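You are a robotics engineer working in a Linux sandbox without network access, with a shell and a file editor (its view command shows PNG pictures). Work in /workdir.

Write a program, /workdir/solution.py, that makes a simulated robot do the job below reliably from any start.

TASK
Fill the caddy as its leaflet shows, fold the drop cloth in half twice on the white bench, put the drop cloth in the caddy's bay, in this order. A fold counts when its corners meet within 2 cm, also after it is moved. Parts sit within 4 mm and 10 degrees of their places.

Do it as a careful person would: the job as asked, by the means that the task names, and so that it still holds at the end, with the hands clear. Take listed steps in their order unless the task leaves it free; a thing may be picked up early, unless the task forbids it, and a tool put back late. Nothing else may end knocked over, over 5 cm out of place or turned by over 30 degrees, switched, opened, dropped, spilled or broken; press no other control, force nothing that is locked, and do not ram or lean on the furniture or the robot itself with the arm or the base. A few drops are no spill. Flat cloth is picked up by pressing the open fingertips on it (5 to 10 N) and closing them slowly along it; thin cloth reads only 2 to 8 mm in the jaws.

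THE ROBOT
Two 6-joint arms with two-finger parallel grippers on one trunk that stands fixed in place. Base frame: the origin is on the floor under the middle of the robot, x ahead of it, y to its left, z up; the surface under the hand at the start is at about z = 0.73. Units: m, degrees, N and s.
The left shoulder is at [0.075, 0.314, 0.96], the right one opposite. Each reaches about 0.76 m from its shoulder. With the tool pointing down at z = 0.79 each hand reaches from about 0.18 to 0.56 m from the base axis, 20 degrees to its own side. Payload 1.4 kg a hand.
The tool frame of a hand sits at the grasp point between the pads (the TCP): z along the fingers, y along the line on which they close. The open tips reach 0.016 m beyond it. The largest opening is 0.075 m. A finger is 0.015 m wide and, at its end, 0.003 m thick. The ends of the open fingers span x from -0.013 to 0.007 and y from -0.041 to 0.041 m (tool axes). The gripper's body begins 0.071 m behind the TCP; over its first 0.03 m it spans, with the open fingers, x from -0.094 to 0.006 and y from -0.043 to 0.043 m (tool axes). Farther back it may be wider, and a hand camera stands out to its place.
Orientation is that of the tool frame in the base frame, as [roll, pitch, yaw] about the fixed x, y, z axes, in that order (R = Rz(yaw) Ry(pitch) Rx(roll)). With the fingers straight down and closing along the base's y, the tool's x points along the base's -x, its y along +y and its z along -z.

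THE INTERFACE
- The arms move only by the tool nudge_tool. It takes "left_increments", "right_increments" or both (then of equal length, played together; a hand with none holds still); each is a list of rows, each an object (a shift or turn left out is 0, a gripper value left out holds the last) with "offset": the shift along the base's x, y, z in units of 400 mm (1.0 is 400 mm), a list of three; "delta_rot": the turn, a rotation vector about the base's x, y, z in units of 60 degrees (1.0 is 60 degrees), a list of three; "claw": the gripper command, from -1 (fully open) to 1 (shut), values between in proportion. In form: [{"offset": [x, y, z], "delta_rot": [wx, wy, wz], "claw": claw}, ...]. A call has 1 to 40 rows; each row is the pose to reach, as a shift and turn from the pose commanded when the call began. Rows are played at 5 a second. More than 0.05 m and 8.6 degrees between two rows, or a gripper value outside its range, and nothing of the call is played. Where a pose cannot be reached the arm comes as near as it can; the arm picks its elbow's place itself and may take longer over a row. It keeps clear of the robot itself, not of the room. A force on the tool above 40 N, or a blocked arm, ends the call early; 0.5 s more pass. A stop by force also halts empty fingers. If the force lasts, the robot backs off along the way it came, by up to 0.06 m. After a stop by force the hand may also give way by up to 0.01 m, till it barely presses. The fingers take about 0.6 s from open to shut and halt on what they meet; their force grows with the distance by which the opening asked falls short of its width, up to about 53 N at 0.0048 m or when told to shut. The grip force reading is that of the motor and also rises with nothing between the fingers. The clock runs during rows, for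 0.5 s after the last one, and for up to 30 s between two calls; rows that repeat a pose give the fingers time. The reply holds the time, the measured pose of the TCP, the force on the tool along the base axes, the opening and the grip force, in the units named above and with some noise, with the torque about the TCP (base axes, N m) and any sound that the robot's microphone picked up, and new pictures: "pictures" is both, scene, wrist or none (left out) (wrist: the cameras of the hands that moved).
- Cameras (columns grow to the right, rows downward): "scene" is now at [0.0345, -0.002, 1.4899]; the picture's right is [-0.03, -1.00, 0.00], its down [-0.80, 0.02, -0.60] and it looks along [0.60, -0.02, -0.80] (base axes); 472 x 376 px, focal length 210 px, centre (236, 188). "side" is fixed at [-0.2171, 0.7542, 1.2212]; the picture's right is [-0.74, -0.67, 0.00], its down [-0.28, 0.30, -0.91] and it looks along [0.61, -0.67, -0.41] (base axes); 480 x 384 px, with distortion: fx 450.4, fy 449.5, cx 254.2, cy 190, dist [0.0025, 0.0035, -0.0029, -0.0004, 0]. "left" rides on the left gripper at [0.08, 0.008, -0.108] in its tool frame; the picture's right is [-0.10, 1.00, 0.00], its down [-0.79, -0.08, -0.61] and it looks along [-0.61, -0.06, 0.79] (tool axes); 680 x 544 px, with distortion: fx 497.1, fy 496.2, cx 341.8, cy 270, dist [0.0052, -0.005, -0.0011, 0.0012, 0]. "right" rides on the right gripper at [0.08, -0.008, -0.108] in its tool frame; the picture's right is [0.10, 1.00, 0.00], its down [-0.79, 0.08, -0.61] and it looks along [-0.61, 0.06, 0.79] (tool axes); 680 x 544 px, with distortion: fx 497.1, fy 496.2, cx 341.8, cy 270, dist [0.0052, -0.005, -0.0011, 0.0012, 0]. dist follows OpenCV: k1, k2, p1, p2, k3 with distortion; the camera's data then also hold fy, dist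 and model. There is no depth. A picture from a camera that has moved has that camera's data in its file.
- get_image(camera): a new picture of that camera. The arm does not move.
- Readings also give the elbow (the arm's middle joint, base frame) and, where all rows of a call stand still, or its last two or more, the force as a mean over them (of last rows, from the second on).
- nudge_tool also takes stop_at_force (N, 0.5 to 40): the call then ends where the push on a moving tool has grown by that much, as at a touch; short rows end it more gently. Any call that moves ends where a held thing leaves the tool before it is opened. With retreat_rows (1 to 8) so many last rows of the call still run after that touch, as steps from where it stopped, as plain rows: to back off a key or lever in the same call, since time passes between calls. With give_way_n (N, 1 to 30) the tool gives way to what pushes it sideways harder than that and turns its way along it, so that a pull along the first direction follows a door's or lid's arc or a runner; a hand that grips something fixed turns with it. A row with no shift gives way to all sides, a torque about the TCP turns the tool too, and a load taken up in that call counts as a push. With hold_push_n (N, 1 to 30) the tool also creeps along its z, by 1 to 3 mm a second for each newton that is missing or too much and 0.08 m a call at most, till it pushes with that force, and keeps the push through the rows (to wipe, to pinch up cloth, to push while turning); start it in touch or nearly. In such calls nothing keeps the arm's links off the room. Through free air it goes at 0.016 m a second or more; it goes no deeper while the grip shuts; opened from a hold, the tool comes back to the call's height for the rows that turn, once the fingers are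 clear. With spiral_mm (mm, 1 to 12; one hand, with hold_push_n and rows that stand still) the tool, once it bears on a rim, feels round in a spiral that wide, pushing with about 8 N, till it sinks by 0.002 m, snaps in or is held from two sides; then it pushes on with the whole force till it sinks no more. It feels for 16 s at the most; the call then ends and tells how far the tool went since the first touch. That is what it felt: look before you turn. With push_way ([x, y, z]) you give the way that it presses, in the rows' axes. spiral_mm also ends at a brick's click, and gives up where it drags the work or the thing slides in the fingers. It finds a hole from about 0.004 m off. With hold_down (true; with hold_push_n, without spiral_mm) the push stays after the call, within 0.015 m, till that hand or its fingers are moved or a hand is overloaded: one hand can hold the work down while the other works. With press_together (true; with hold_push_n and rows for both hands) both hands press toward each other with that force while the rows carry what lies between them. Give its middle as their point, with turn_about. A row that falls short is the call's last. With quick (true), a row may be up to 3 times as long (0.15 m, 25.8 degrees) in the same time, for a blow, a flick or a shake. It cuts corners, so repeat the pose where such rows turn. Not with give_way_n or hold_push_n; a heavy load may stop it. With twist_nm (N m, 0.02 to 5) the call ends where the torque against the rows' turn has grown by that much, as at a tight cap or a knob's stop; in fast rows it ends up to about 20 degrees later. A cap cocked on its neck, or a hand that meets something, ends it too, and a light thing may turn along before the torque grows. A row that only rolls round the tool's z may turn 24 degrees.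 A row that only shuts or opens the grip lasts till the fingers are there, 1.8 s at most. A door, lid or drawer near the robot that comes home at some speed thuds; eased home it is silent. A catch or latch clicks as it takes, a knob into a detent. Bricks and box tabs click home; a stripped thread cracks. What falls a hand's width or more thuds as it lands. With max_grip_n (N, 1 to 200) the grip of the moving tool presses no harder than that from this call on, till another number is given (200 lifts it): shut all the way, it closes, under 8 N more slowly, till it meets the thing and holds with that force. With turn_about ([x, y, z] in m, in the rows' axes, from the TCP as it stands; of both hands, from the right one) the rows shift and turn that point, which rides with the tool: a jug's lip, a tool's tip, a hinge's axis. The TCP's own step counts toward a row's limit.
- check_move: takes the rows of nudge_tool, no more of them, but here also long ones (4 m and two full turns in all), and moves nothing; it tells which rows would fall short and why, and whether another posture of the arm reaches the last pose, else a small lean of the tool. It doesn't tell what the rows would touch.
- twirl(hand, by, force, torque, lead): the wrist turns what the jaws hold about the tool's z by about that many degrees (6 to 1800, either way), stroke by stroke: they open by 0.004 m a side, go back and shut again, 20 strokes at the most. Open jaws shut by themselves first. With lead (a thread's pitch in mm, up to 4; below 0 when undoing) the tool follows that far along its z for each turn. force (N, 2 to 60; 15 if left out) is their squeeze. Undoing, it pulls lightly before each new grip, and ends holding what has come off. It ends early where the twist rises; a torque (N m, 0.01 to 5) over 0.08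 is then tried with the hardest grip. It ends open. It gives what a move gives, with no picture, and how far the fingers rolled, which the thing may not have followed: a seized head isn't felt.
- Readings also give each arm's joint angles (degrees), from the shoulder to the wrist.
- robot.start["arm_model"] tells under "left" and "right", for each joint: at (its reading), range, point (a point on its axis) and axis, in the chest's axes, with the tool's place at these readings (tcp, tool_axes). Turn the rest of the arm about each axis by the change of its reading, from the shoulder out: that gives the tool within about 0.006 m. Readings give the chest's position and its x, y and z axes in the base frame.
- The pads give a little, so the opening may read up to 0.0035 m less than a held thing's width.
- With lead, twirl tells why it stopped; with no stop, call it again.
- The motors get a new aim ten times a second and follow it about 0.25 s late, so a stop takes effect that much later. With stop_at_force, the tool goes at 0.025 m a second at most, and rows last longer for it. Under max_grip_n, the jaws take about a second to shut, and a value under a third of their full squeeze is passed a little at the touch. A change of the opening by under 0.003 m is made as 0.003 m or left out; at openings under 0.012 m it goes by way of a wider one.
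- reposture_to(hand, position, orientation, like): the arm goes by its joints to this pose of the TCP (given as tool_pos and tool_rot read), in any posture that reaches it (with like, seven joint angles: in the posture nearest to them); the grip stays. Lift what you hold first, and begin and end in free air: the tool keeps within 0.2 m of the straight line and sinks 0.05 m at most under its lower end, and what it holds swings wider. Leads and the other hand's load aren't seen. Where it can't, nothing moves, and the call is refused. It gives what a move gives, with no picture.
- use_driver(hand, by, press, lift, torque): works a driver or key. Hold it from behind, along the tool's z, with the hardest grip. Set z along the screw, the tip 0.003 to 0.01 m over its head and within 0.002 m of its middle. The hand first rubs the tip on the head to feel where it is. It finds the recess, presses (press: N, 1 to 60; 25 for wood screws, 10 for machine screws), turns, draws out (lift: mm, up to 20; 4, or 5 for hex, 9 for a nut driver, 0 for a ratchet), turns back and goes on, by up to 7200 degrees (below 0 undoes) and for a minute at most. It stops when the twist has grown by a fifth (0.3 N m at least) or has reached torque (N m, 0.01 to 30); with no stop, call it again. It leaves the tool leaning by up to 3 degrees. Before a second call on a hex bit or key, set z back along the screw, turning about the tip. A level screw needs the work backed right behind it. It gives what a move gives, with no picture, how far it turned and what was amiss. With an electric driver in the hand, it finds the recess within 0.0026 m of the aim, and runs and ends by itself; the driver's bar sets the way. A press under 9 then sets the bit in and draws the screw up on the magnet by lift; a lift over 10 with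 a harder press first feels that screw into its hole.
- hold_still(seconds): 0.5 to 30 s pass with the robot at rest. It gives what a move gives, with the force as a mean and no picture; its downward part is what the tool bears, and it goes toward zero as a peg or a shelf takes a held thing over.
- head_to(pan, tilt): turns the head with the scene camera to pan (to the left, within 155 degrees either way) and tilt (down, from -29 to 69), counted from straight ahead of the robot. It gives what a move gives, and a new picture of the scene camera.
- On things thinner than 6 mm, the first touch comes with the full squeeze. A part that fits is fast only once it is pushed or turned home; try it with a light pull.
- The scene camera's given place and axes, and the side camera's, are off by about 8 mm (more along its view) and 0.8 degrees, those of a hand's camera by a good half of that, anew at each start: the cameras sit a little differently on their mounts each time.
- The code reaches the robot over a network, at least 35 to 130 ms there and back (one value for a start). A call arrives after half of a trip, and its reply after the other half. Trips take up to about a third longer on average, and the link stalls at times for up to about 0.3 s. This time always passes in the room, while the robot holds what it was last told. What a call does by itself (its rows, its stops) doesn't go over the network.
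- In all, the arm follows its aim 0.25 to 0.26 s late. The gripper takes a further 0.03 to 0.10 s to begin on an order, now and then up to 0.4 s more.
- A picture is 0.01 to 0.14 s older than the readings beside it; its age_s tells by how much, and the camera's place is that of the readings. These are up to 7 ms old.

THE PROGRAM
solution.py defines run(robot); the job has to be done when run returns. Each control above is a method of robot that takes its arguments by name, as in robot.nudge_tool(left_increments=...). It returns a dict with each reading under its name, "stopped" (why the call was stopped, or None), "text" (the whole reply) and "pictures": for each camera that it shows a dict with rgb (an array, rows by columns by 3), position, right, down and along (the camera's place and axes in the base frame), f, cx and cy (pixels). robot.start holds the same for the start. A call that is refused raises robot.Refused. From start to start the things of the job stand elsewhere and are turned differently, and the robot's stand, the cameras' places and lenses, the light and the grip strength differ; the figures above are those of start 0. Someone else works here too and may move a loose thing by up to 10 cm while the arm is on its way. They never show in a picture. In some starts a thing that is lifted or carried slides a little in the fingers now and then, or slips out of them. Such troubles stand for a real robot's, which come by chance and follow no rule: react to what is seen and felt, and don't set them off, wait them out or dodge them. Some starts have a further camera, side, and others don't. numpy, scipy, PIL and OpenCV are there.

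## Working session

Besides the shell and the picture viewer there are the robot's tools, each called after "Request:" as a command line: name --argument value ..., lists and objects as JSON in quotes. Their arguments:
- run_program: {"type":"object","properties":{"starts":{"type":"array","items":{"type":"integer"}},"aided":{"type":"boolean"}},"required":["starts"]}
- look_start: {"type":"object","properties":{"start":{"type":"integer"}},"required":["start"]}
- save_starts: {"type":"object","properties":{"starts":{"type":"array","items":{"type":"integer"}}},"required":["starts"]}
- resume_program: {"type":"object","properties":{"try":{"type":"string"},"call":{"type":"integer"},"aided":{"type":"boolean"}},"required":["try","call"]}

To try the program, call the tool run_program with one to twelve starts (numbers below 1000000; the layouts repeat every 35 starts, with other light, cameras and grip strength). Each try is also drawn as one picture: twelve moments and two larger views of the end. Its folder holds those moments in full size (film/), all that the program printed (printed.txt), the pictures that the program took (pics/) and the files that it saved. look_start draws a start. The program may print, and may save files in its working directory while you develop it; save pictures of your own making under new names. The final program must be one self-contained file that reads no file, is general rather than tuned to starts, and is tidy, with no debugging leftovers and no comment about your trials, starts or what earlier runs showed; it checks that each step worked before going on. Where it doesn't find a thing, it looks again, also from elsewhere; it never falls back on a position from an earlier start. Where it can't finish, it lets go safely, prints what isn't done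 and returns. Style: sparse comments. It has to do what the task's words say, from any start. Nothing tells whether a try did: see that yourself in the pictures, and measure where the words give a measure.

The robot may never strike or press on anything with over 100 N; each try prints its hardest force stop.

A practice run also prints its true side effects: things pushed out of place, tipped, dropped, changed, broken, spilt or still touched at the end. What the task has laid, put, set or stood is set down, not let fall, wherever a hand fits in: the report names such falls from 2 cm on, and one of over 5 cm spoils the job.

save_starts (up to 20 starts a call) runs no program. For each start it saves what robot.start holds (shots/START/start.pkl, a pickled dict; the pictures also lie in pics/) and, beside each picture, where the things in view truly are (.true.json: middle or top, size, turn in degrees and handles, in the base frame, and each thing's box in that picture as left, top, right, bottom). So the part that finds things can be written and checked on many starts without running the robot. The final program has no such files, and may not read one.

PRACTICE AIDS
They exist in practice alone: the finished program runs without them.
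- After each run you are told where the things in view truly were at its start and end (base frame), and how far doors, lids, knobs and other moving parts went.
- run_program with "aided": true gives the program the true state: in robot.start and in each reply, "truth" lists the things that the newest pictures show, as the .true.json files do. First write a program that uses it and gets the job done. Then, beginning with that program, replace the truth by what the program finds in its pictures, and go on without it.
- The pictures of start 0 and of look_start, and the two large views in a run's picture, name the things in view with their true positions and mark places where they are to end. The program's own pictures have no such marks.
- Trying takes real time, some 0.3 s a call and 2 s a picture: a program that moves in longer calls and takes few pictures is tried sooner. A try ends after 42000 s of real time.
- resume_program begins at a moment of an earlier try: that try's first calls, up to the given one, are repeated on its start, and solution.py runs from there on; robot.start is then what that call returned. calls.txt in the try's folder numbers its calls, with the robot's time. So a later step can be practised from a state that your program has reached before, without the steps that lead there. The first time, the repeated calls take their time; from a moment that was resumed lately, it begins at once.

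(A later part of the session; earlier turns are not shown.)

```bash
cd /workdir && cat src/d_marks.py src/p_cloth.py
```

```text
# --------------------------------------------------- caddy, board and cloth

PAINTS = {'red': (170, 40, 35), 'yellow': (215, 170, 40), 'green': (45, 115, 55),
          'blue': (45, 65, 135), 'white': (225, 220, 200), 'black': (45, 42, 38)}
WHITE, WOOD, BROWN, SHADE, CREAM, STRIPE = np.array(
    [(195, 190, 175), (205, 170, 100), (135, 97, 55), (70, 52, 28), (225, 210, 165), (85, 115, 145)], float)
TEAL, GREY, OCHRE = (129, 184, 160), (120, 112, 94), (198, 178, 99)
CLOTH_EDGE = (-20, 0, 20)


def box_outline(eye, low, high, step, spacing=0.012):
    """Level edges of the outline of a box, as seen from eye."""
    corners = np.array([[low[0], low[1]], [high[0], low[1]], [high[0], high[1]], [low[0], high[1]]])
    parts = []
    for a, b in zip(corners, np.roll(corners, -1, 0)):
        z = low[2] if (eye[:2] - a) @ [b[1] - a[1], a[0] - b[0]] > 0 else high[2]
        parts.append(Edges.line([*a, z], [*b, z], int(norm(b - a) / spacing), step))
    return parts


def stripe_outline(eye, low, high, step, spacing):
    """The sides of a stripe along y, and its ends with more weight."""
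    ends = [Edges([(low[0] + high[0]) / 2, y, high[2]], way * EAST, step) for y, way in ((low[1], 1), (high[1], -1))]
    return box_outline(eye, low, high, step, spacing) + ends * 3


class Landmark:
    """Something of known shape that lies flat on the bench at x, y and yaw."""

    def __init__(self, place):
        self.place = np.array(place, float)
        self.prior = self.place.copy()

    @property
    def frame(self):
        return at_height(self.place, BENCH), about(UP, self.place[2])

    def world(self, local):
        p, R = self.frame
        return np.asarray(local) @ R.T + p

    def local(self, points):
        p, R = self.frame
        return (points - p) @ R

    def edges(self, view):
        return self.shape(self.local(view.p)).moved(*self.frame)

    def shifted(self, change):
        mark = copy(self)
        mark.place = mark.prior = self.place + change
        return mark


class Caddy(Landmark):
    TOP, RIM, FLOOR = 0.024, 0.036, 0.006
    HOLES = {colour: (-0.075 + 0.052 * (i % 3), -0.107 - 0.052 * (i // 3), 0.024) for i, colour in enumerate(PAINTS)}
    HOLES.update({i: (0.083, -0.095 - 0.038 * i, 0.024) for i in range(3)})

    def holes(self):
        return Edges.join([Edges.circle(hole, 0.01935, 48, WOOD - PAINTS[name]) if name in PAINTS else
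                           Edges.circle(hole, 0.007, 24, WOOD - SHADE) for name, hole in self.HOLES.items()])

    def rims(self, eye):
        """The upper edges of the block and of the bay's walls."""
        loops = [[(x, y, z) for x, y in ((-w, b), (-w, a), (w, a), (w, b), (-w, b))] for w, a, b, z in
                 ((0.104, -0.188, -0.078, self.TOP), (0.105, -0.078, 0.188, self.RIM), (0.1, -0.073, 0.183, self.RIM))]
        loops[0] = loops[0][:5 if eye[1] < -0.078 else 4]
        return Edges.join([Edges.line(a, b, int(norm(np.subtract(a, b)) / 0.006), 0) for loop in loops for a, b in zip(loop, loop[1:])])

    def shape(self, eye):
        parts = [Edges.circle(hole, 0.01935, 20, WOOD - PAINTS[name]) if name in PAINTS else
                 Edges.circle(hole, 0.007, 8, WOOD - SHADE) for name, hole in self.HOLES.items()]
        block = box_outline(eye, (-0.104, -0.188, 0), (0.104, -0.078, self.TOP), WHITE - 0.85 * WOOD)
        bay = box_outline(eye, (-0.105, -0.078, 0), (0.105, 0.188, self.RIM), WHITE - 0.85 * WOOD)
        return Edges.join(parts + block[:2] + block[3:] + bay[1:])


class Board(Landmark):
    TOP, BLOCKS = 0.012, (-0.052, 0, 0.052)

    def shape(self, eye):
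        parts = box_outline(eye, (-0.075, -0.145, 0), (0.075, 0.145, self.TOP), WHITE - BROWN, 0.01)
        for x in self.BLOCKS:
            parts += box_outline(eye, (x - 0.015, 0.0905, 0.03), (x + 0.015, 0.1205, 0.03), (-30, -28, -20), 0.009)
        return Edges.join(parts)


class Sheet(Landmark):
    """The cloth while it lies open."""
    HALF, STRIPES = np.array([0.1995, 0.1472]), [(0.0276, 0.034), (0.0416, 0.048)]
    SPOTS = [(-109.3, -24.4, 3.1, TEAL), (-93, -3.6, 2.6, GREY), (-89, -24.7, 5.2, OCHRE), (-73.5, 102.3, 3, GREY),
             (-59.4, -2.5, 5.7, GREY), (-21.6, 6.9, 4.8, TEAL), (6.7, -75.2, 4.4, TEAL), (82.5, -29.8, 5.4, OCHRE), (96.7, -83.4, 4.4, OCHRE)]

    @classmethod
    def spots(cls, count, origin):
        """The first so many of the paint spots printed on the cloth."""
        return [Edges.circle(np.array([x, y, 0]) / 1000 + origin, radius / 1000, 12, CREAM - paint) for x, y, radius, paint in cls.SPOTS[:count]]

    def shape(self, eye):
        x, y = self.HALF
        far = eye[2] > 0.6
        parts = box_outline(eye, (-x, -y, 0.001), (x, y, 0.001), CLOTH_EDGE, 0.03 if far else 0.015)
        parts += self.spots(0 if far else 9, 0.0015 * UP)
        step = (60, 35, -10) if far else CREAM - STRIPE
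        for outer, inner in [(0.0276, 0.048)] if far else self.STRIPES:
            for low, high in ((x - inner, x - outer), (outer - x, inner - x)):
                parts += stripe_outline(eye, (low, -y, 0.0015), (high, y, 0.0015), step, 0.01 if far else 0.024)
        return Edges.join(parts)


class Half(Landmark):
    """The cloth folded once, from the middle of its open edge; x runs to the crease."""

    def shape(self, eye):
        length, y = Sheet.HALF
        parts = box_outline(eye, (0, -y, 0.001), (length - 0.004, y, 0.0035), CLOTH_EDGE, 0.015) + Sheet.spots(6, (length, 0, 0.004))
        for low, high in Sheet.STRIPES:
            parts += stripe_outline(eye, (low, -y, 0.0035), (high, y, 0.0035), CREAM - STRIPE, 0.012)
        return Edges.join(parts)


class Quarter(Landmark):
    """The corners of the cloth folded twice; x runs to the first crease and y to the second."""

    def __init__(self, place, floor=0):
        super().__init__(place)
        self.floor = floor

    def shape(self, eye):
        low, top, step = self.floor + 0.003, self.floor + 0.007, (-30, -45, -55) if self.floor else CLOTH_EDGE
        parts = [Edges.line((0, 0, low), (0.12, 0, low), 24, step), Edges.line((0, 0.06, low), (0, 0, low), 14, step)]
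        for near, far in Sheet.STRIPES:
            end, outer, _, inner, tip, *_ = stripe_outline(eye, (near, 0, top), (far, 0.045, top), CREAM - STRIPE, 0.005)
            parts += [end, outer, inner] + [tip] * 4
        return Edges.join(parts)


def sweep(mark, views, reach, step, yaws, gap):
    """For each yaw the best score and place on a grid round the landmark, best first."""
    shifts, places = grid(reach, step), []
    for yaw in yaws:
        trial = mark.shifted([0, 0, yaw])
        score = sum(view.support(trial.edges(view), shifts, gap) for view in views)
        places.append((score.max(), trial.shifted(shifts[score.argmax()])))
    return sorted(places, key=lambda found: -found[0])


def find_landmark(guess, view, yaws):
    """Search the head camera's picture. Gives the landmark and the share of its outline that fits."""
    rough = sweep(guess, [view], 0.21, 0.01, yaws, 2.5)[:6]
    score, mark = max((sweep(mark, [view], 0.015, 0.003, radians(np.arange(-4, 5)), 1.5)[0] for _, mark in rough),
                      key=lambda found: found[0])
    return mark, score / len(mark.edges(view).points)


def adjust(sightings, arms, landmarks, scale):
    """Fit the arms' calibrations and the landmarks' places to all matched edges together."""
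    views = list({id(s[0]): s[0] for s in sightings}.values())
    blocks = [(arm, name, spread) for arm in arms for name, spread in
              (('offsets', radians([3] * 6)), ('shift', [0.012] * 3), ('tilt', [0.004, 0.004, 0.0001]))]
    blocks += [(mark, 'place', [0.015, 0.015, 0.03]) for mark in landmarks]
    blocks += [(view, 'play', radians([0.15] * 6)) for view in views]
    spread = np.concatenate([block[2] for block in blocks])
    ends = np.cumsum([len(block[2]) for block in blocks])
    at = {(id(owner), name): slice(end - len(size), end) for (owner, name, size), end in zip(blocks, ends)}
    for _ in range(3):
        residuals, jacobians = [], []
        for view, mark, local, pixels, normal in sightings:
            points = mark.world(local)
            residual, gradient = view.misfit(points, pixels, normal)
            _, _, origins, axes = view.arm.chain(view.q + view.play)
            by_joint = np.stack([-np.cross(points - o, gradient) @ a for o, a in zip(origins, axes)], 1)
            J = np.zeros((len(points), len(spread)))
            J[:, at[id(view.arm), 'offsets']] = J[:, at[id(view), 'play']] = by_joint
            J[:, at[id(view.arm), 'shift']] = -gradient
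            J[:, at[id(view.arm), 'tilt']] = -np.cross(points - origins[1], gradient)
            J[:, at[id(mark), 'place']] = twist_jacobian(points, gradient, mark.frame[0])[:, [3, 4, 2]]
            residuals.append(residual)
            jacobians.append(J)
        state = np.concatenate([getattr(owner, name) - (owner.prior if name == 'place' else 0) for owner, name, _ in blocks])
        step = robust_step(np.concatenate(residuals), np.vstack(jacobians), scale, state, spread)
        for owner, name, _ in blocks:
            setattr(owner, name, getattr(owner, name) + step[at[id(owner), name]])
        for view in views:
            view.place()


def lock_on(view, marks, reach):
    """Turn the camera to where the landmarks are in its picture. Gives the number of fitting samples."""
    view.place()
    edges, p, R = Edges.join([mark.edges(view) for mark in marks]), view.p, view.R
    shifts, results = grid(reach, 5)[:, :2], []
    for roll in (0, -0.05, 0.05) if reach > 40 else (0,):
        view.p, view.R = p, R @ about(UP, roll)
        uv, normal = view.normals(edges)
        shift = shifts[view.contrast(uv + shifts[:, None], normal, edges.steps, 6).sum(1).argmax()] / view.focal
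        view.R = view.R @ turn([shift[1], -shift[0], 0])
        results.append((*fit_camera(view, edges, (12, 8, 5, 3, 2), 0.015, 0.006), view.p, view.R))
    fitting, visible, view.p, view.R = max(results, key=lambda result: result[0])
    return fitting if fitting > max(0.45 * visible, 30) else 0


def calibrate_arm(arm, views, mark):
    """Lock on from several seed pictures; keep the calibration that explains the most. Gives that number."""
    def restore(offsets, shift, tilt, place, plays):
        arm.offsets, arm.shift, arm.tilt, mark.place = offsets, shift, tilt, place
        for view, view.play in zip(views, plays):
            view.place()

    def state():
        return arm.offsets, arm.shift, arm.tilt, mark.place, [view.play for view in views]

    blank, results = state(), [(0, state())]
    strength = {view: lock_on(view, [mark], 90) for view in views}
    order = sorted(views, key=lambda view: -strength[view])
    for seed in order[:4]:
        restore(*blank)
        sightings = []
        for view in [seed] + [view for view in order if view is not seed]:
            if lock_on(view, [mark], 35 if sightings else 90):
                sightings += sight(view, [mark])
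                adjust(sightings, [arm], [mark], 1.0)
                restore(*state())
        for reach in (5, 3) if sightings else ():
            adjust([s for view in views for s in sight(view, [mark], reach)] or sightings, [arm], [mark], reach / 4)
        results.append((sum(len(s[2]) for view in views for s in sight(view, [mark], 1.5)), state()))
    count, best = max(results, key=lambda result: result[0])
    restore(*best)
    return count


def sight(view, marks, reach=2):
    sightings = []
    for mark in marks:
        edges = mark.edges(view)
        pixels, normal, found, _ = view.match(edges, reach)
        found &= norm(edges.points - view.p, axis=1) < 0.6
        if found.sum() > 10:
            sightings.append((view, mark, mark.local(edges.points[found]), pixels[found], normal[found]))
    return sightings


def find_cloth(guess, views, reach):
    """Fit the cloth to the hand cameras' pictures. Gives it and the share of its visible outline that fits."""
    mark = sweep(guess, views, reach, 0.003, radians(np.arange(-15, 16, 3)), 4)[0][1]
    for within in (8, 6, 4, 4):
        residuals, jacobians = [np.zeros(0)], [np.zeros((0, 3))]
        for view, _, local, pixels, normal in (s for view in views for s in sight(view, [mark], within)):
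            residual, gradient = view.misfit(mark.world(local), pixels, normal)
            residuals.append(residual)
            jacobians.append(twist_jacobian(mark.world(local), gradient, mark.frame[0])[:, [3, 4, 2]])
        residuals = np.concatenate(residuals)
        mark = mark.shifted(robust_step(residuals, np.vstack(jacobians), within / 3, np.zeros(3), np.array([0.01, 0.01, 0.05])))
    visible = sum(view.sample(view.project(mark.edges(view).points)[None])[1].sum() for view in views)
    return mark, len(residuals) / max(visible, 40)


def fingertips_on(mark, view):
    """Where on the cloth a close picture shows the fingertips to be, or None."""
    mark, share = find_cloth(mark, [view], 0.009)
    fit_camera(view, mark.edges(view), (4, 3, 2), 0.008, 0.003)
    eye, axes = view.arm.eye
    return mark.local(view.p + view.R @ axes.T @ (TIP - eye)) if share > 0.4 else None


# ------------------------------------------------------ hands for the cloth

TIP = np.array([0.001, 0, 0.0145])


def attitude(heading, lean, towards=None):
    """A hand's heading, and the level vector by which its fingers lean."""
    heading = np.asarray(heading)
    return np.concatenate([heading[..., None], lean * level(heading if towards is None else towards)[..., :2]], -1)


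def attitude_of(R):
    lean = np.arccos(-R[2, 2]) * unit(R[:2, 2])
    return np.r_[bearing(-turn([-lean[1], lean[0], 0]) @ R[:, 0]), lean]


def tip_pose(tips, attitudes):
    """Tool poses whose fingertips rest on these points."""
    heading, x, y = np.moveaxis(attitudes, -1, 0)
    R = turn(np.stack([y, -x, 0 * x], -1)) @ hand_frame(heading, 0)
    return tips - R @ TIP + UP * 0.0055 * np.abs(R[..., 2, :1]), R


def unwound(arm, point, heading):
    """The heading, within half a turn of the arm's direction to the point."""
    outward = bearing(point - arm.base)
    return outward + wrap(heading - outward)


def present(arm):
    """Where the fingertips are, and the hand's attitude."""
    p, R = arm.pose()
    heading, *lean = attitude_of(R)
    return p + R @ TIP, np.r_[unwound(arm, p, heading), lean]


def shortfalls(world, arm, pose, width):
    """By how much the joints' play and the room round hand and wrist fall short of what is wanted, in metres."""
    q, spheres = arm.joints(*pose), hand_spheres(width)
    spheres = spheres[spheres[:, 2] < -0.01]
    centres, radii = arm_spheres(arm.chain(q), width)
    return [*(0.1 * (0.16 - margins(q))).T, 0.016 - trunk_clearance(arm, spheres, *pose), 0.018 - world.clearance(spheres, *pose),
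            0.012 - (world.distance(centres[:, WRIST_SPHERES]) - radii[WRIST_SPHERES]).min(-1)]


def fit_attitudes(world, tips, wishes, weights, width, even=()):
    """Hand poses along the ways of the fingertips, with attitudes as near to the wishes as reach and room allow.

    The arms in even keep both fingertips at one height. Also gives the worst shortfall.
    """
    arms, wish = list(tips), np.array(list(wishes.values()))

    def judge(x):
        changes = (x - 10).reshape(wish.shape)
        poses = {arm: tip_pose(np.array(tips[arm]), attitudes) for arm, attitudes in zip(arms, wish + changes)}
        lacks = [lack for arm in arms for lack in shortfalls(world, arm, poses[arm], width)]
        postures = {arm: arm.q for arm in world.arms if arm.opening == 0} | {arm: arm.joints(*poses[arm]) for arm in arms}
        if len(postures) > 1:
            lacks.append(0.025 - arms_gap(postures, width))
        return changes, poses, np.maximum(lacks, 0)

    def residuals(x):
        changes, poses, lacks = judge(x)
        slopes = [30 * poses[arm][1][:, 2, 1] for arm in even]
        bends = 2 * np.diff(changes, axis=1, prepend=changes[:, :1])
        return np.vstack([150 * lacks, *slopes, *(changes * weights).mT, *bends.mT]).T.ravel()

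    # The unknowns are kept away from zero because the solver's steps are relative.
    x, count = np.full(wish.size, 10.0), wish.shape[1]
    near = np.eye(count) + np.eye(count, k=-1)
    pattern = np.tile(np.kron(near, np.ones((len(residuals(x)) // count, 3))), len(arms))
    fits = []
    for nudges in np.random.default_rng(0).uniform(-0.1, 0.1, (5, len(arms), 1, 3)) * np.arange(5)[:, None, None, None]:
        fits.append(least_squares(residuals, x + np.repeat(nudges, count, 1).ravel(), jac_sparsity=pattern,
                                  bounds=(8.9, 11.1), diff_step=1e-3, max_nfev=40, ftol=1e-3))
        changes, poses, lacks = judge(min(fits, key=lambda fit: fit.cost).x)
        if lacks.max() < 0.004:
            break
    log('   GAPS %.3f' % lacks.max(), np.unravel_index(lacks.argmax(), lacks.shape) if lacks.max() > .004 else '', ' | '.join(' '.join('%d/%d' % (np.degrees(d[0]), np.degrees(norm(d[1:]))) for d in (c[-1:] if count < 5 else c[[3, 6, 9, -1]])) for c in changes))  #D
    return poses, lacks.max()


def first_site(world):
    """Where the cloth is to lie after the first fold: aslant, between caddy and board."""
    caddy = world.caddy.world([(x, y, 0) for x in (-0.105, 0.105) for y in (-0.188, 0.188)])[:, 1].max()
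    board = world.board.world([(x, y, 0) for x in (-0.075, 0.075) for y in (-0.145, 0.145)])[:, 1].min()
    middle = np.array([max(0.405, world.sheet.place[0] - 0.075), max(min(0, board - 0.18), caddy + 0.19), 0])
    way = radians(-50)
    return Half([*(middle - 0.1 * level(way))[:2], way])


def second_site(world, right):
    """Where the cloth is to lie after the second fold, so that the right hand gets at its crease and its corners."""
    x, y, yaw = (a.ravel() for a in np.meshgrid(np.arange(0.31, 0.38, 0.015), np.arange(-0.105, 0.12, 0.015), radians(np.arange(-45, 1, 7.5))))

    def at(along, across, height=0):
        return np.c_[x, y, 0 * x + BENCH + height] + along * level(yaw) + across * level(yaw + pi / 2)

    def lack(tips, heading, lean, towards, width):
        pose = tip_pose(tips, attitude(yaw + radians(heading), radians(lean), yaw + radians(towards)))
        return np.maximum(np.max(shortfalls(world, right, pose, width), 0), 0)

    ground = np.array([at(along, across) for along in np.linspace(-0.01, 0.21, 9) for across in np.linspace(-0.05, 0.155, 9)])
    _, _, board, caddy = world.regions(ground)
    cost = 6 * board.mean(0) + 20 * caddy.mean(0) + 150 * np.maximum(0, 0.012 - world.distance(ground + 0.03 * UP).min(0))
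    cost += 100 * np.maximum(0, world.sheet.place[0] - 0.225 - ground[..., 0].min(0))
    cost += np.min([100 * lack(at(0.168, 0.128, 0.009), heading, lean, 60, 0) + lean / 40 + (180 - heading) / 60
                    for heading in (165, 145, 125) for lean in (0, 15, 30, 40)], 0)
    cost += 100 * np.maximum(lack(at(0.03, 0.02, 0.016), 35, 42, 35, 0.07), lack(at(0, 0, 0.04), 35, 42, 35, 0.07))
    best = np.argmin(cost + 2 * np.abs(yaw - radians(-10)) + 10 * np.abs(x - 0.34) + 10 * np.maximum(0, -0.05 - y))
    log('   GAPS SITE %.3f %.3f %.0f cost %.2f' % (x[best], y[best], np.degrees(yaw[best]), cost[best]))  #D
    return Quarter([x[best], y[best], yaw[best]])
```

```bash
cd /workdir && cat src/e_world.py src/f_hands.py; cat dev/x21.py dev/report.py dev/rec.py mk.sh
```

```text
# ----------------------------------------------------------- room to move

DEPTH = 0.018
WRIST_SPHERES = slice(10, 13)


class Part:
    """A paint pot (named by its colour) or a brush (numbered), maybe sunk in a hole."""

    def __init__(self, name, foot, axis=UP, sunk=0):
        self.name, self.foot, self.axis = name, np.array(foot, float), np.array(axis, float)
        self.is_pot, self.sunk = name in PAINTS, sunk
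        self.radius, self.length = (0.015, 0.044) if self.is_pot else (0.007, 0.098)

    def __str__(self):
        return f'the {self.name} pot' if self.is_pot else f'brush {self.name + 1}'

    @property
    def upright(self):
        return self.axis[2] > 0.8

    @property
    def middle(self):
        return self.along(self.length / 2)

    def along(self, distance):
        return self.foot + np.multiply.outer(distance, self.axis)

    def moved(self, p, R):
        return Part(self.name, R @ self.foot + p, R @ self.axis, self.sunk)

    def seen_from(self, p, R):
        return Part(self.name, (self.foot - p) @ R, self.axis @ R, self.sunk)

    def reversed(self):
        return Part(self.name, self.along(self.length), -self.axis)

    def levelled(self):
        """Exactly standing or lying, if it nearly is."""
        axis = unit(self.axis * ([0, 0, 1] if abs(self.axis[2]) > 0.99 else [1, 1, 0] if abs(self.axis[2]) < 0.1 else 1))
        return Part(self.name, self.middle - axis * self.length / 2, axis, self.sunk)

    def distance(self, points):
        return cylinder_distance(points - self.middle, self.axis, self.radius, self.length)

    def spheres(self):
        centres = self.along(np.linspace(self.radius, self.length - self.radius, int(self.length / self.radius)))
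        return np.c_[centres, np.full(len(centres), 1.1 * self.radius)]


def outside(*excesses):
    return np.sqrt(sum(np.maximum(e, 0) ** 2 for e in excesses)) + np.minimum(reduce(np.maximum, excesses), 0)


def box_distance(points, low, high):
    return outside(*(np.maximum(a - x, x - b) for x, a, b in zip(np.moveaxis(points, -1, 0), low, high)))


def cylinder_distance(offsets, axis, radius, length):
    axial = offsets @ axis
    radial = np.sqrt(np.abs(np.einsum('...i,...i', offsets, offsets) - axial ** 2))
    return outside(radial - radius, np.abs(axial) - length / 2)


@cache
def hand_spheres(width):
    """The hand as spheres (x, y, z, radius) in the tool frame."""
    spheres = [(80, 0, -108, 24), (45, 0, -125, 14), (-44, 0, -120, 34), (-44, 0, -165, 42)]
    spheres += [(x, y, -86, 17) for x in (-79, -55, -31, -8) for y in (-42, -14, 14, 42)]
    for z, front, thick in ((15, -5, 3), (8, -10, 4.5), (0, -17, 5.5), (-8, -24, 7), (-17, -32, 9), (-28, -42, 14),
                            (-40, -53, 19), (-52, -66, 24), (-64, -82, 24)):
        pad = [(x, 0) for x in np.linspace(front, 6.5, 2 + int(-front / 11))]
        back = [(6.5, thick), (front / 2, 0.7 * thick), (front, 0.3 * thick)]
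        spheres += [(x, side * (500 * width + y), z, 0.5) for x, y in pad + back for side in (1, -1)]
    return np.array(spheres) / 1000


def placed(spheres, p, R):
    return spheres[:, :3] @ R.mT + p[..., None, :]


class World:
    """What is known about the bench."""

    def __init__(self, caddy, board, sheet, arms=()):
        self.arms = arms
        self.caddy, self.board, self.sheet = self.landmarks = caddy, board, sheet
        self.parts = {i: self.brush_at_home(i) for i in range(3)}
        self.done = set()

    def brush_at_home(self, i):
        return Part(i, self.board.world([0.052 * (i - 1), 0.105, Board.TOP]), sunk=DEPTH)

    def seat(self, name):
        """The part as it is to sit in the caddy."""
        return Part(name, self.caddy.world([*Caddy.HOLES[name][:2], Caddy.FLOOR]), sunk=DEPTH)

    def regions(self, points):
        """Which points lie over the bench, the cloth, the board and the caddy."""
        sheet, board, caddy = (mark.local(points)[..., :2] for mark in (self.sheet, self.board, self.caddy))
        bench = (np.abs(points[..., 0] - self.sheet.place[0]) < 0.27) & (np.abs(points[..., 1] + 0.1) < 0.7)
        return bench, *((np.abs(at) < half).all(-1) for at, half in ((sheet, Sheet.HALF), (board, (0.075, 0.145)), (caddy, (0.105, 0.188))))

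    def floor(self, points):
        bench, sheet, board, caddy = self.regions(points)
        block = caddy & (self.caddy.local(points)[..., 1] < -0.078)
        return BENCH + np.select([block, caddy, board, sheet, bench], [Caddy.TOP, Caddy.FLOOR, Board.TOP, 0.001, 0], np.nan)

    def albedo(self, points):
        """The colour of the ground as a multiple of the bench's."""
        bench, sheet, board, caddy = (region[..., None] for region in self.regions(points))
        bench = bench & (points[..., 1:2] < self.board.place[1] + 0.15)
        return np.select([caddy, board, sheet, bench], np.array(
            [(0.8, 0.69, 0.53), (0.77, 0.63, 0.44), (1.22, 1.19, 1.11), (1, 1, 1)]), np.nan)

    def distance(self, points, skip=()):
        """From points to the nearest thing other than the bench top; exact up to some centimetres."""
        def near(centre, radius):
            return box_distance(centre, low, high) < radius + 0.07

        flat = points.reshape(-1, 3).T.copy()
        low, high = flat.min(1, initial=9), flat.max(1, initial=-9)
        sheet = self.sheet.local(points)
        gaps = [np.maximum(0.82 * (Sheet.HALF[0] + 0.02 + 0.7 * sheet[..., 2] - sheet[..., 0]), np.abs(sheet[..., 1] + 0.03) - 0.27)]
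        if near(self.caddy.frame[0], 0.215):
            at = self.caddy.local(points)
            gaps += [np.maximum(box_distance(at, (-0.105, -0.078, -1), (0.105, 0.188, Caddy.RIM)),
                                -box_distance(at, (-0.1, -0.073, Caddy.FLOOR), (0.1, 0.183, 1))),
                     box_distance(at, (-0.105, -0.188, -1), (0.105, -0.078, Caddy.TOP))]
        if near(self.board.frame[0], 0.165):
            at = self.board.local(points)
            gaps += [box_distance(at, (-0.075, -0.145, -1), (0.075, 0.145, Board.TOP)),
                     box_distance(at, (-0.067, 0.09, -1), (0.067, 0.12, 0.03))]
        gaps += [part.distance(points) for name, part in self.parts.items() if name not in skip and near(part.middle, 0.03)]
        return reduce(np.minimum, gaps)

    def clearance(self, spheres, p, R, skip=()):
        points = placed(spheres, p, R)
        return (np.minimum(self.distance(points, skip), points[..., 2] - BENCH + 0.004) - spheres[:, 3]).min(-1)


def arm_spheres(posture, width):
    """Centres and radii of spheres that cover an arm, for one or many postures."""
    p, R, (_, shoulder, elbow, knuckle, wrist, _), axes = posture
    knob = elbow + 0.06 * unit(np.cross(knuckle - elbow, axes[2]))
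    links = [(a + t * (b - a), r) for a, b, r in ((shoulder, elbow, 0.04), (knob, knuckle, 0.035)) for t in (0.2, 0.4, 0.6, 0.8)]
    links += [(elbow, 0.075), (knob, 0.048), (knuckle, 0.045), (wrist, 0.04), (wrist + 0.06 * axes[4], 0.038)]
    hand = hand_spheres(width)
    hand = hand[(hand[:, 3] > 0.01) | (np.arange(len(hand)) % 7 == 0)]
    centres = np.concatenate([np.stack([centre for centre, _ in links], -2), placed(hand, p, R)], -2)
    return centres, np.r_[[r for _, r in links], hand[:, 3]]


def arms_gap(postures, width):
    """Room between the arms: the lesser of the true one and the one that the robot reckons with."""
    gaps = []
    for true in (0, 1):
        (a, ra), (b, rb) = (arm_spheres(arm.chain(q) if true else forward(arm.base, q), width) for arm, q in postures.items())
        squares = (a * a).sum(-1)[..., None] + (b * b).sum(-1)[..., None, :] - 2 * a @ b.mT
        gaps.append((np.sqrt(np.abs(squares)) - ra[:, None] - rb).min((-1, -2)))
    return np.minimum(*gaps)


def trunk_clearance(arm, spheres, p, R):
    """Distance to the robot's own trunk: the lesser of the true one and the one that the robot reckons with."""
    points = np.array([placed(spheres, p, R) + 0.004 * EAST, placed(spheres, *forward(arm.base, arm.joints(p, R))[:2])])
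    plate = box_distance(points, (-1, -0.405, 0.79), (0.167, 0.405, 0.86))
    shoulder = cylinder_distance(points - arm.base - 1.05 * UP, UP, 0.09, 0.4)
    return (np.minimum(plate, shoulder) - spheres[:, 3]).min((0, -1)) - arm.shyness


class Worker(Body):
    """Moves about the bench and looks at it."""

    def __init__(self, robot):
        super().__init__(robot)
        self.world = None

    def picture(self, arm):
        """What the arm's camera shows now."""
        pictures = self.reply.get('pictures') or {}
        if arm.name not in pictures:
            pictures = self.robot.get_image(camera=arm.name)['pictures']
        return View(pictures[arm.name], arm).hide_gripper()

    def parking(self, arm):
        out = radians(72) * arm.side
        return at_height(arm.base + 0.33 * level(out), 0.98), hand_frame(out, 0.1)

    def route(self, arm, pose, load=None, start=None):
        """The lowest joint path to the pose that keeps clear of everything."""
        spheres = hand_spheres(max(arm.opening, arm.width))
        spheres = spheres if load is None else np.vstack([spheres, load.spheres()])
        skip = () if load is None else (load.name,)
        start = arm.q if start is None else start
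        ends = arm.pose(start), pose
        best = -1, None
        for z in np.arange(min(ends[0][0][2], pose[0][2]), 1.02, 0.025):
            over = [arm.raised(p, R, z) for p, R in ends]
            try:
                rise = arm.line(over[:1], start)
                across = arm.arc(over[1], rise[-1])
                path = np.vstack([rise, across, arm.line([pose], across[-1])])
            except Trouble:
                continue
            p, R = arm.pose(path)
            wanted = np.minimum(0.02, 0.25 * np.minimum(norm(p - p[0], axis=1), norm(p - p[-1], axis=1)))
            margins = self.world.clearance(spheres, p, R, skip) - wanted, 4 * (trunk_clearance(arm, spheres, p, R) - 0.4 * wanted)
            margin = min(m.min() - min(0, m[0], m[-1]) for m in margins)
            best = max(best, (margin, path), key=lambda option: option[0])
            if margin >= -0.001:
                break
        if best[0] < -0.015:
            raise Trouble(f'no free way for the {arm.name} hand')
        return best[1]

    def detour(self, arm, pose, other):
        """A joint path to the pose that also keeps clear of the other arm."""
        best = -1, None
        for back in (0, 0.09, 0.18, 0.24):
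            via = pose[0] + back * (0.3 * UP - level(bearing(pose[0] - arm.base))), pose[1]
            if trunk_clearance(arm, hand_spheres(OPEN), *via) < 0.012:
                via = pose[0] + back * (0.3 * UP + arm.side * NORTH), pose[1]
            with suppress(Trouble):
                path = self.route(arm, via)
                path = np.vstack([path, arm.line([pose], path[-1])])
                best = max(best, (arms_gap({arm: path, other: other.q}, 0.05).min(), path), key=lambda option: option[0])
            if best[0] > 0.018:
                break
        log('   GAPS sidle %.3f back %.2f' % (best[0], back))  #D
        if best[0] < 0.005:
            raise Trouble(f'the {other.name} arm is in the way')
        return best[1]

    def travel(self, goals, load=None, speed=1.0, **options):
        """An idle arm makes way, unless it holds something."""
        paths = {arm: self.route(arm, pose, load) for arm, pose in goals.items()}
        for idle in set(self.arms) - set(goals):
            if idle.opening == 0:
                paths = {arm: self.detour(arm, pose, idle) for arm, pose in goals.items()}
            elif arms_gap({**paths, idle: idle.q}, OPEN).min() < 0.06:
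                self.move({idle: self.route(idle, self.parking(idle))})
        self.move(paths, speed, **options)
        for arm, (p, _) in goals.items():
            if norm(arm.pose()[0] - p) > 0.03:
                raise Blocked(f'the {arm.name} hand was stopped on its way')

    def park(self, *arms):
        away = {arm: self.parking(arm) for arm in arms if norm(arm.pose()[0] - self.parking(arm)[0]) > 0.05}
        if away:
            self.travel(away)

    def viewpoint(self, arm, target, distance, swing, pitch, lowest=0.9, row=130):
        """The usable pose nearest to one that shows target in that row, swing degrees off the arm's direction."""
        swings, pitches, distances = (a.ravel() for a in np.meshgrid(
            np.arange(-60, 61, 15), np.arange(-25, 46, 10), np.arange(-0.09, 0.16, 0.03)))
        R = hand_frame(bearing(target - arm.base) + radians(swing + swings), radians(pitches))
        ray = R @ arm.eye[1] @ unit(np.array([0, (row - 270) / 497, 1]))
        p = target - ray * (distance + distances)[:, None] - R @ arm.eye[0]
        cost = np.abs(swings) / 30 + np.abs(pitches - pitch) / 20 + np.abs(distances) / 0.05
        cost += 100 * ((arm.slack(p, R) < 0.08) | (p[:, 2] < lowest) | (trunk_clearance(arm, hand_spheres(OPEN), p, R) < 0.02))
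        cost += 100 * (self.world.clearance(hand_spheres(OPEN), p, R) < 0.03) + 100 * (np.abs(bearing(p - arm.base)) > 1.6)
        best = cost.argmin()
        return (p[best], R[best]) if cost[best] < 100 else None

    def overview(self):
        """Rough places of caddy, board and cloth from the head camera."""
        self.move({arm: arm.arc(self.parking(arm)) for arm in self.arms}, openings={arm: OPEN for arm in self.arms})
        for pan, tilt in ((0, 56), (-12, 50), (12, 62)):
            view = View(self.call('head_to', pan=pan, tilt=tilt)['pictures']['scene'])
            found = [find_landmark(Caddy([0.47, -0.35, 0]), view, radians(np.arange(0, 360, 6))),
                     find_landmark(Board([0.42, 0.28, 0]), view, radians(np.arange(-180, 0, 6))),
                     find_landmark(Sheet([0.45, 0.05, 0]), view, radians(np.arange(-24, 25, 4)))]
            if min(share for _, share in found) > 0.35:
                return World(*(mark for mark, _ in found), self.arms)
        raise Trouble('caddy, board and cloth were not all found')

    def look_down(self):
        """Pictures of the landmarks from high up and from many sides, with the postures."""
        world = self.world
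        holes, board, sheet = world.caddy.world([0, -0.12, 0.02]), world.board.frame[0], world.sheet
        wishes = {self.left: [(board + [-0.06, 0, 0], 0.42, 0, -15), (board + [-0.14, 0.02, 0], 0.36, 10, -25),
                              (board + [0.03, 0.03, 0], 0.36, 50, -5), (board + [0.17, 0.02, 0], 0.36, 0, -15),
                              (board + [0.13, 0, 0], 0.32, -50, 5), (board + [0.1, -0.03, 0], 0.3, 30, 25),
                              (sheet.world([0.08, 0.05, 0]), 0.34, 0, 25), (sheet.world([-0.13, 0.12, 0]), 0.33, -30, 5)],
                  self.right: [(holes, 0.36, 0, -5), (holes, 0.26, -45, 5), (holes, 0.22, 0, 35), (holes, 0.24, 45, 15),
                               (sheet.world([-0.1, -0.08, 0]), 0.33, 20, 5), (sheet.world([0.1, -0.08, 0]), 0.32, -20, 25),
                               (holes, 0.2, 15, -15), (world.caddy.frame[0], 0.36, -15, 15)]}
        shots = {arm: [] for arm in self.arms}
        for pair in zip(*wishes.values()):
            goals = {arm: self.viewpoint(arm, *wish) or self.parking(arm) for arm, wish in zip(wishes, pair)}
            if goals[self.left][0][1] - goals[self.right][0][1] < 0.25:
                goals[self.right] = self.parking(self.right)
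            self.move({arm: arm.arc(pose) for arm, pose in goals.items()}, rest=1, pictures='wrist')
            for arm in goals:
                shots[arm].append((self.reply['pictures'][arm.name], arm.q))
        return shots

    def look_across(self):
        """Low pictures from where each arm reaches over to the other's side."""
        world, views = self.world, []
        for arm, mark in ((self.right, world.board), (self.left, world.caddy)):
            for x, y, pitch, swing in ((0.3, 0.02, 0.4, 0.4), (0.35, 0.08, 0.6, 0)):
                p = np.array([x, 0.5 * world.sheet.place[1] - 0.02 - y * arm.side, 0.875])
                heading = bearing(p - arm.base)
                heading += np.clip(wrap(bearing(mark.frame[0] - p) - heading), -swing, swing)
                with suppress(Trouble):
                    self.travel({arm: (p, hand_frame(heading, pitch))}, rest=1, pictures='wrist')
                    views.append(self.picture(arm))
        return views

    def refine(self, sightings, views):
        """Adjust all to these sightings, and then to ever closer ones in the views."""
        world = self.world
        for scale in (20, 6, 2):
            adjust(sightings, self.arms, world.landmarks, scale)
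        for reach in (5, 3, 2):
            sightings = [s for view in views for s in sight(view, world.landmarks, reach)]
            adjust(sightings, self.arms, world.landmarks, reach / 4)
        world.parts = {i: world.brush_at_home(i) for i in range(3)}
        return sightings

    def survey(self):
        """Calibrate both arms on the landmarks. Gives the left hand's pictures from above."""
        world, views, sightings = self.world, [], []
        for (arm, shots), mark in zip(self.look_down().items(), (world.board, world.caddy)):
            if not calibrate_eye(arm, [picture for picture, _ in shots]):
                raise Trouble(f'the {arm.name} camera does not show its fingers')
            own = [View(picture, arm, q).hide_gripper() for picture, q in shots]
            if calibrate_arm(arm, own, mark) < 150:
                raise Trouble(f'the {arm.name} camera does not show its landmark')
            sheet = sweep(world.sheet, own, 0.04, 0.004, radians(np.arange(-4, 5)), 4)[0][1]
            sightings += [s for view in own for s in sight(view, [mark])]
            sightings += [(view, world.sheet, *rest) for view in own for _, _, *rest in sight(view, [sheet], 5)]
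            views += own
        sightings = self.refine(sightings, views)
        low = [view for view in self.look_across() if lock_on(view, world.landmarks, 35)]
        log('low views', len(low))  #D
        self.refine(sightings + [s for view in low for s in sight(view, world.landmarks)], views + low)
        return [view for view in views if view.arm is self.left]
exec(open('/workdir/dev/report.py').read())
def run(robot):
    w = fresh_state(Folder, Recorder(robot)); w.first_truth = dict(w.robot.truth); gauge_on(w); t0 = time.time()
    w.world.parts = {('seat', name): w.world.seat(name) for name in Caddy.HOLES} | {i: w.world.brush_at_home(i) for i in range(3)}
    for c in PAINTS:
        t = w.robot.truth.get(c + ' paint pot')
        if t and not isinstance(robot, Fake): w.world.parts[c] = Part(c, w.mine(t['centre']) - [0, 0, .022])
    if isinstance(robot, Fake): w.world.parts = {name: w.world.seat(name) for name in Caddy.HOLES}
    try:
        quarter = w.fold_again(w.fold_once(w.find_sheet())); w.take_corners(quarter); w.settle_fold(quarter); w.stow(); w.park(*w.arms)
    except Exception: log(traceback.format_exc()); print('ERR')
    finally: log('real %.0f sim %.0f' % (time.time() - t0, w.reply['time']))
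ints = lambda a: str((1000 * np.asarray(a)).round().astype(int).tolist()).replace(' ', '')
tenths = lambda a: str((1000 * np.asarray(a)).round(1).tolist()).replace(' ', '')
def spread(c): return round(1000 * max(norm(p - q) for p in c for q in c))
def true_corners(w, cams=None):
    "corners in the program's frame, or None without aid"
    if not w.robot.truth or isinstance(w.robot, Fake): return None
    for c in cams or (('side',) if 'side' in w.robot.start['pictures'] else ('scene',)):
        w.robot.get_image(camera=c)
    return w.mine(np.array(w.robot.truth['drop cloth']['own_corners']))
def report(w, tag, *a):
    t = '%d t%.0f' % (w.robot.n, w.reply['time'])
    if tag == 'over':
        log('  ', t, 'over', [tenths((present(h)[0] - s) @ np.c_[level(x[0]), level(x[0] + pi / 2), UP]) for h, (s, x) in a[0].items()])
        if len(a[0]) == 1 and w.robot.truth and not isinstance(w.robot, Fake): w.robot.get_image(camera=next(iter(a[0])).name)
        return
    if tag == 'carried' and a[0] not in (3, 11, 12): return
    if tag == 'located' and w.robot.truth and not isinstance(w.robot, Fake): c = w.mine(np.array(w.robot.truth['drop cloth']['own_corners']))
    else: c = true_corners(w)
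    widths = 'w ' + tenths([h.width for h in w.arms])
    if tag == 'located': w.mark = a[0]; widths = '%s %s share %.2f' % (type(a[0]).__name__, a[0].place, a[1])
    if c is None: return log('   >>', t, tag, widths)
    if tag == 'located':
        loc = w.mark.local(c); kind = type(w.mark)
        if kind is Sheet: loc -= np.array([[-1, 1, 0], [-1, -1, 0], [1, -1, 0], [1, 1, 0]]) * [*Sheet.HALF, 0]
        if kind is Half: loc -= np.array([[0, 1, 0], [0, -1, 0], [0, -1, 0], [0, 1, 0]]) * [*Sheet.HALF, 0]
        log('   >>', t, tag, widths, tenths(loc[:, :2]), spread(c) if kind is Quarter else ''); w.before = c
    elif tag == 'pinched':
        log('   >>', t, tag, widths, 'moved', ints((c - w.before) @ w.mark.frame[1][:, :2])); w.before = c
    elif tag == 'corners':
        log('   >>', t, tag, a[0], widths, spread(c), ints((c - present(w.right)[0]) @ w.right.pose()[1])); w.robot.get_image(camera='right')
    elif tag == 'bay':
        log('   >>', t, 'BAY', spread(c), ints(w.world.caddy.local(c) - [0, .055, 0]))
    else:
        log('   >>', t, tag, a[0] if a else '', widths, spread(c), ints(c - c.mean(0)), 'z', ints(c[:, 2].min() - BENCH))
def gauge_on(w):
    if not w.robot.truth: return
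    oc = np.array(w.first_truth['drop cloth']['own_corners']); true = Sheet([*oc.mean(0)[:2], bearing(oc[3] + oc[2] - oc[0] - oc[1])]); sh = Sheet(w.world.sheet.place)
    w.mine = lambda p: sh.world(true.local(np.array(p)))


# ---- development harness (not part of the final program)
import os, pickle, time, traceback
np.set_printoptions(precision=4, suppress=True, linewidth=170)
START = int(os.getcwd().split('start')[-1]) if 'start' in os.getcwd() else -1
_LOG = None; LIMIT = 1e9
def log(*a):
    global _LOG
    if _LOG is None: _LOG = open('log.txt', 'w') if START >= 0 else __import__('sys').stdout
    print(*a, file=_LOG, flush=True)
class Recorder:
    def __init__(s, robot):
        s._r = robot; s.start = robot.start; s.Refused = robot.Refused; s.n = 0
        s.f = open('calls.pkl', 'wb'); s._dump('start', {}, robot.start); s.truth = {}; s._truth(robot.start)
    def _truth(s, r):
        t = r.get('truth') or []
        if isinstance(t, dict): t = t.get('things', [])
        if t: s.fresh = t
        for x in t: s.truth[x['name']] = x
    def _dump(s, name, k, r):
        r = dict(r)
        if r.get('pictures'): r['pictures'] = {c: {**p, 'rgb': cv2.imencode('.png', np.asarray(p['rgb']), [cv2.IMWRITE_PNG_COMPRESSION, 1])[1]} for c, p in r['pictures'].items()}
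        pickle.dump((name, k, r), s.f); s.f.flush()
    def __getattr__(s, name):
        def call(**k):
            r = getattr(s._r, name)(**k); s.n += 1; s._dump(name, k, r); s._truth(r)
            if r.get('time', 0) > LIMIT: raise TimeoutError
            return r
        return call
def state_of(w):
    return dict(arms=[{k: v for k, v in a.__dict__.items()} for a in w.arms], marks=[m.place for m in (w.world.caddy, w.world.board, w.world.sheet)],
                parts={k: (p.foot, p.axis) for k, p in w.world.parts.items()}, done=w.world.done)
def dump_state(w, name='state'):
    pickle.dump(state_of(w), open(f'{name}.pkl', 'wb')); log('state', name, 'after call', w.robot.n)
def load_state(cls, robot, path):
    d = pickle.load(open(path, 'rb')); w = cls.__new__(cls); w.robot = robot; w.reply = robot.start; w.sightings = []
    w.left, w.right = w.arms = Arm.__new__(Arm), Arm.__new__(Arm)
    for a, s in zip(w.arms, d['arms']): a.__dict__.update({'tilt': np.array([-.002 * s['side'], .015, 0]), 'attempt': None, 'failures': [], 'shyness': 0, **s})
    w.world = World(*(k(p) for k, p in zip((Caddy, Board, Sheet), d['marks'])), w.arms)
    w.world.parts = {k: Part(k, *v) for k, v in d['parts'].items()}; w.world.done = d['done']
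    return w
def corners_now(w, cams=('scene', 'side')):
    for c in cams:
        try: w.robot.get_image(camera=c)
        except Exception: pass
    t = w.robot.truth.get('drop cloth', {}); return np.array(t.get('own_corners', np.zeros((4, 3)))), t.get('top_z'), t.get('lies_open')
def note(w, tag, *arms):
    for a in arms or w.arms:
        p, R = a.pose(); log(w.robot.n, tag, a.name, 'p', p, 'pitch %.1f' % np.degrees(np.arccos(-R[2, 2])), 'F', a.force, 'w %.4f g %.1f' % (a.width, w.reply[a.name + '_grip_force']), 'stop', w.reply['stopped'])
STIFF = np.array([80, 80, 80, 10, 10, 10.])
def push_aim(a, F):
    p, R, o, ax = forward(a.base, a.q + a.offsets); tau = np.cross(ax, p + R[:, 2] * .014 - o) @ F
    return a.q + a.lag[:, 0] + tau / STIFF + a.lag[:, 1] * np.clip(tau / STIFF / a.lag[:, 1], -1, 1)
def fresh_state(cls, robot):
    w = load_state(cls, robot, f'/workdir/states/s{START}.pkl')
    for a in w.arms:
        a.read(robot.start); a.forget_aim(); a.opening = OPEN; a.lag[:, 1] = radians([0.25, 1.1, 0.8, 0.6, 0.7, 0.7])
    if type(robot).__name__ == 'Fake': robot.arms = {a.name: a for a in w.arms}
    return w
if 'Fake' not in globals(): Fake = int
#!/bin/bash
# mk.sh driver : src + dev harness + experiment driver -> solution.py
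cat /workdir/src/*.py /workdir/dev/rec.py /workdir/dev/$1.py > /workdir/solution.py && python -m py_compile /workdir/solution.py
python /workdir/dev/names.py
```

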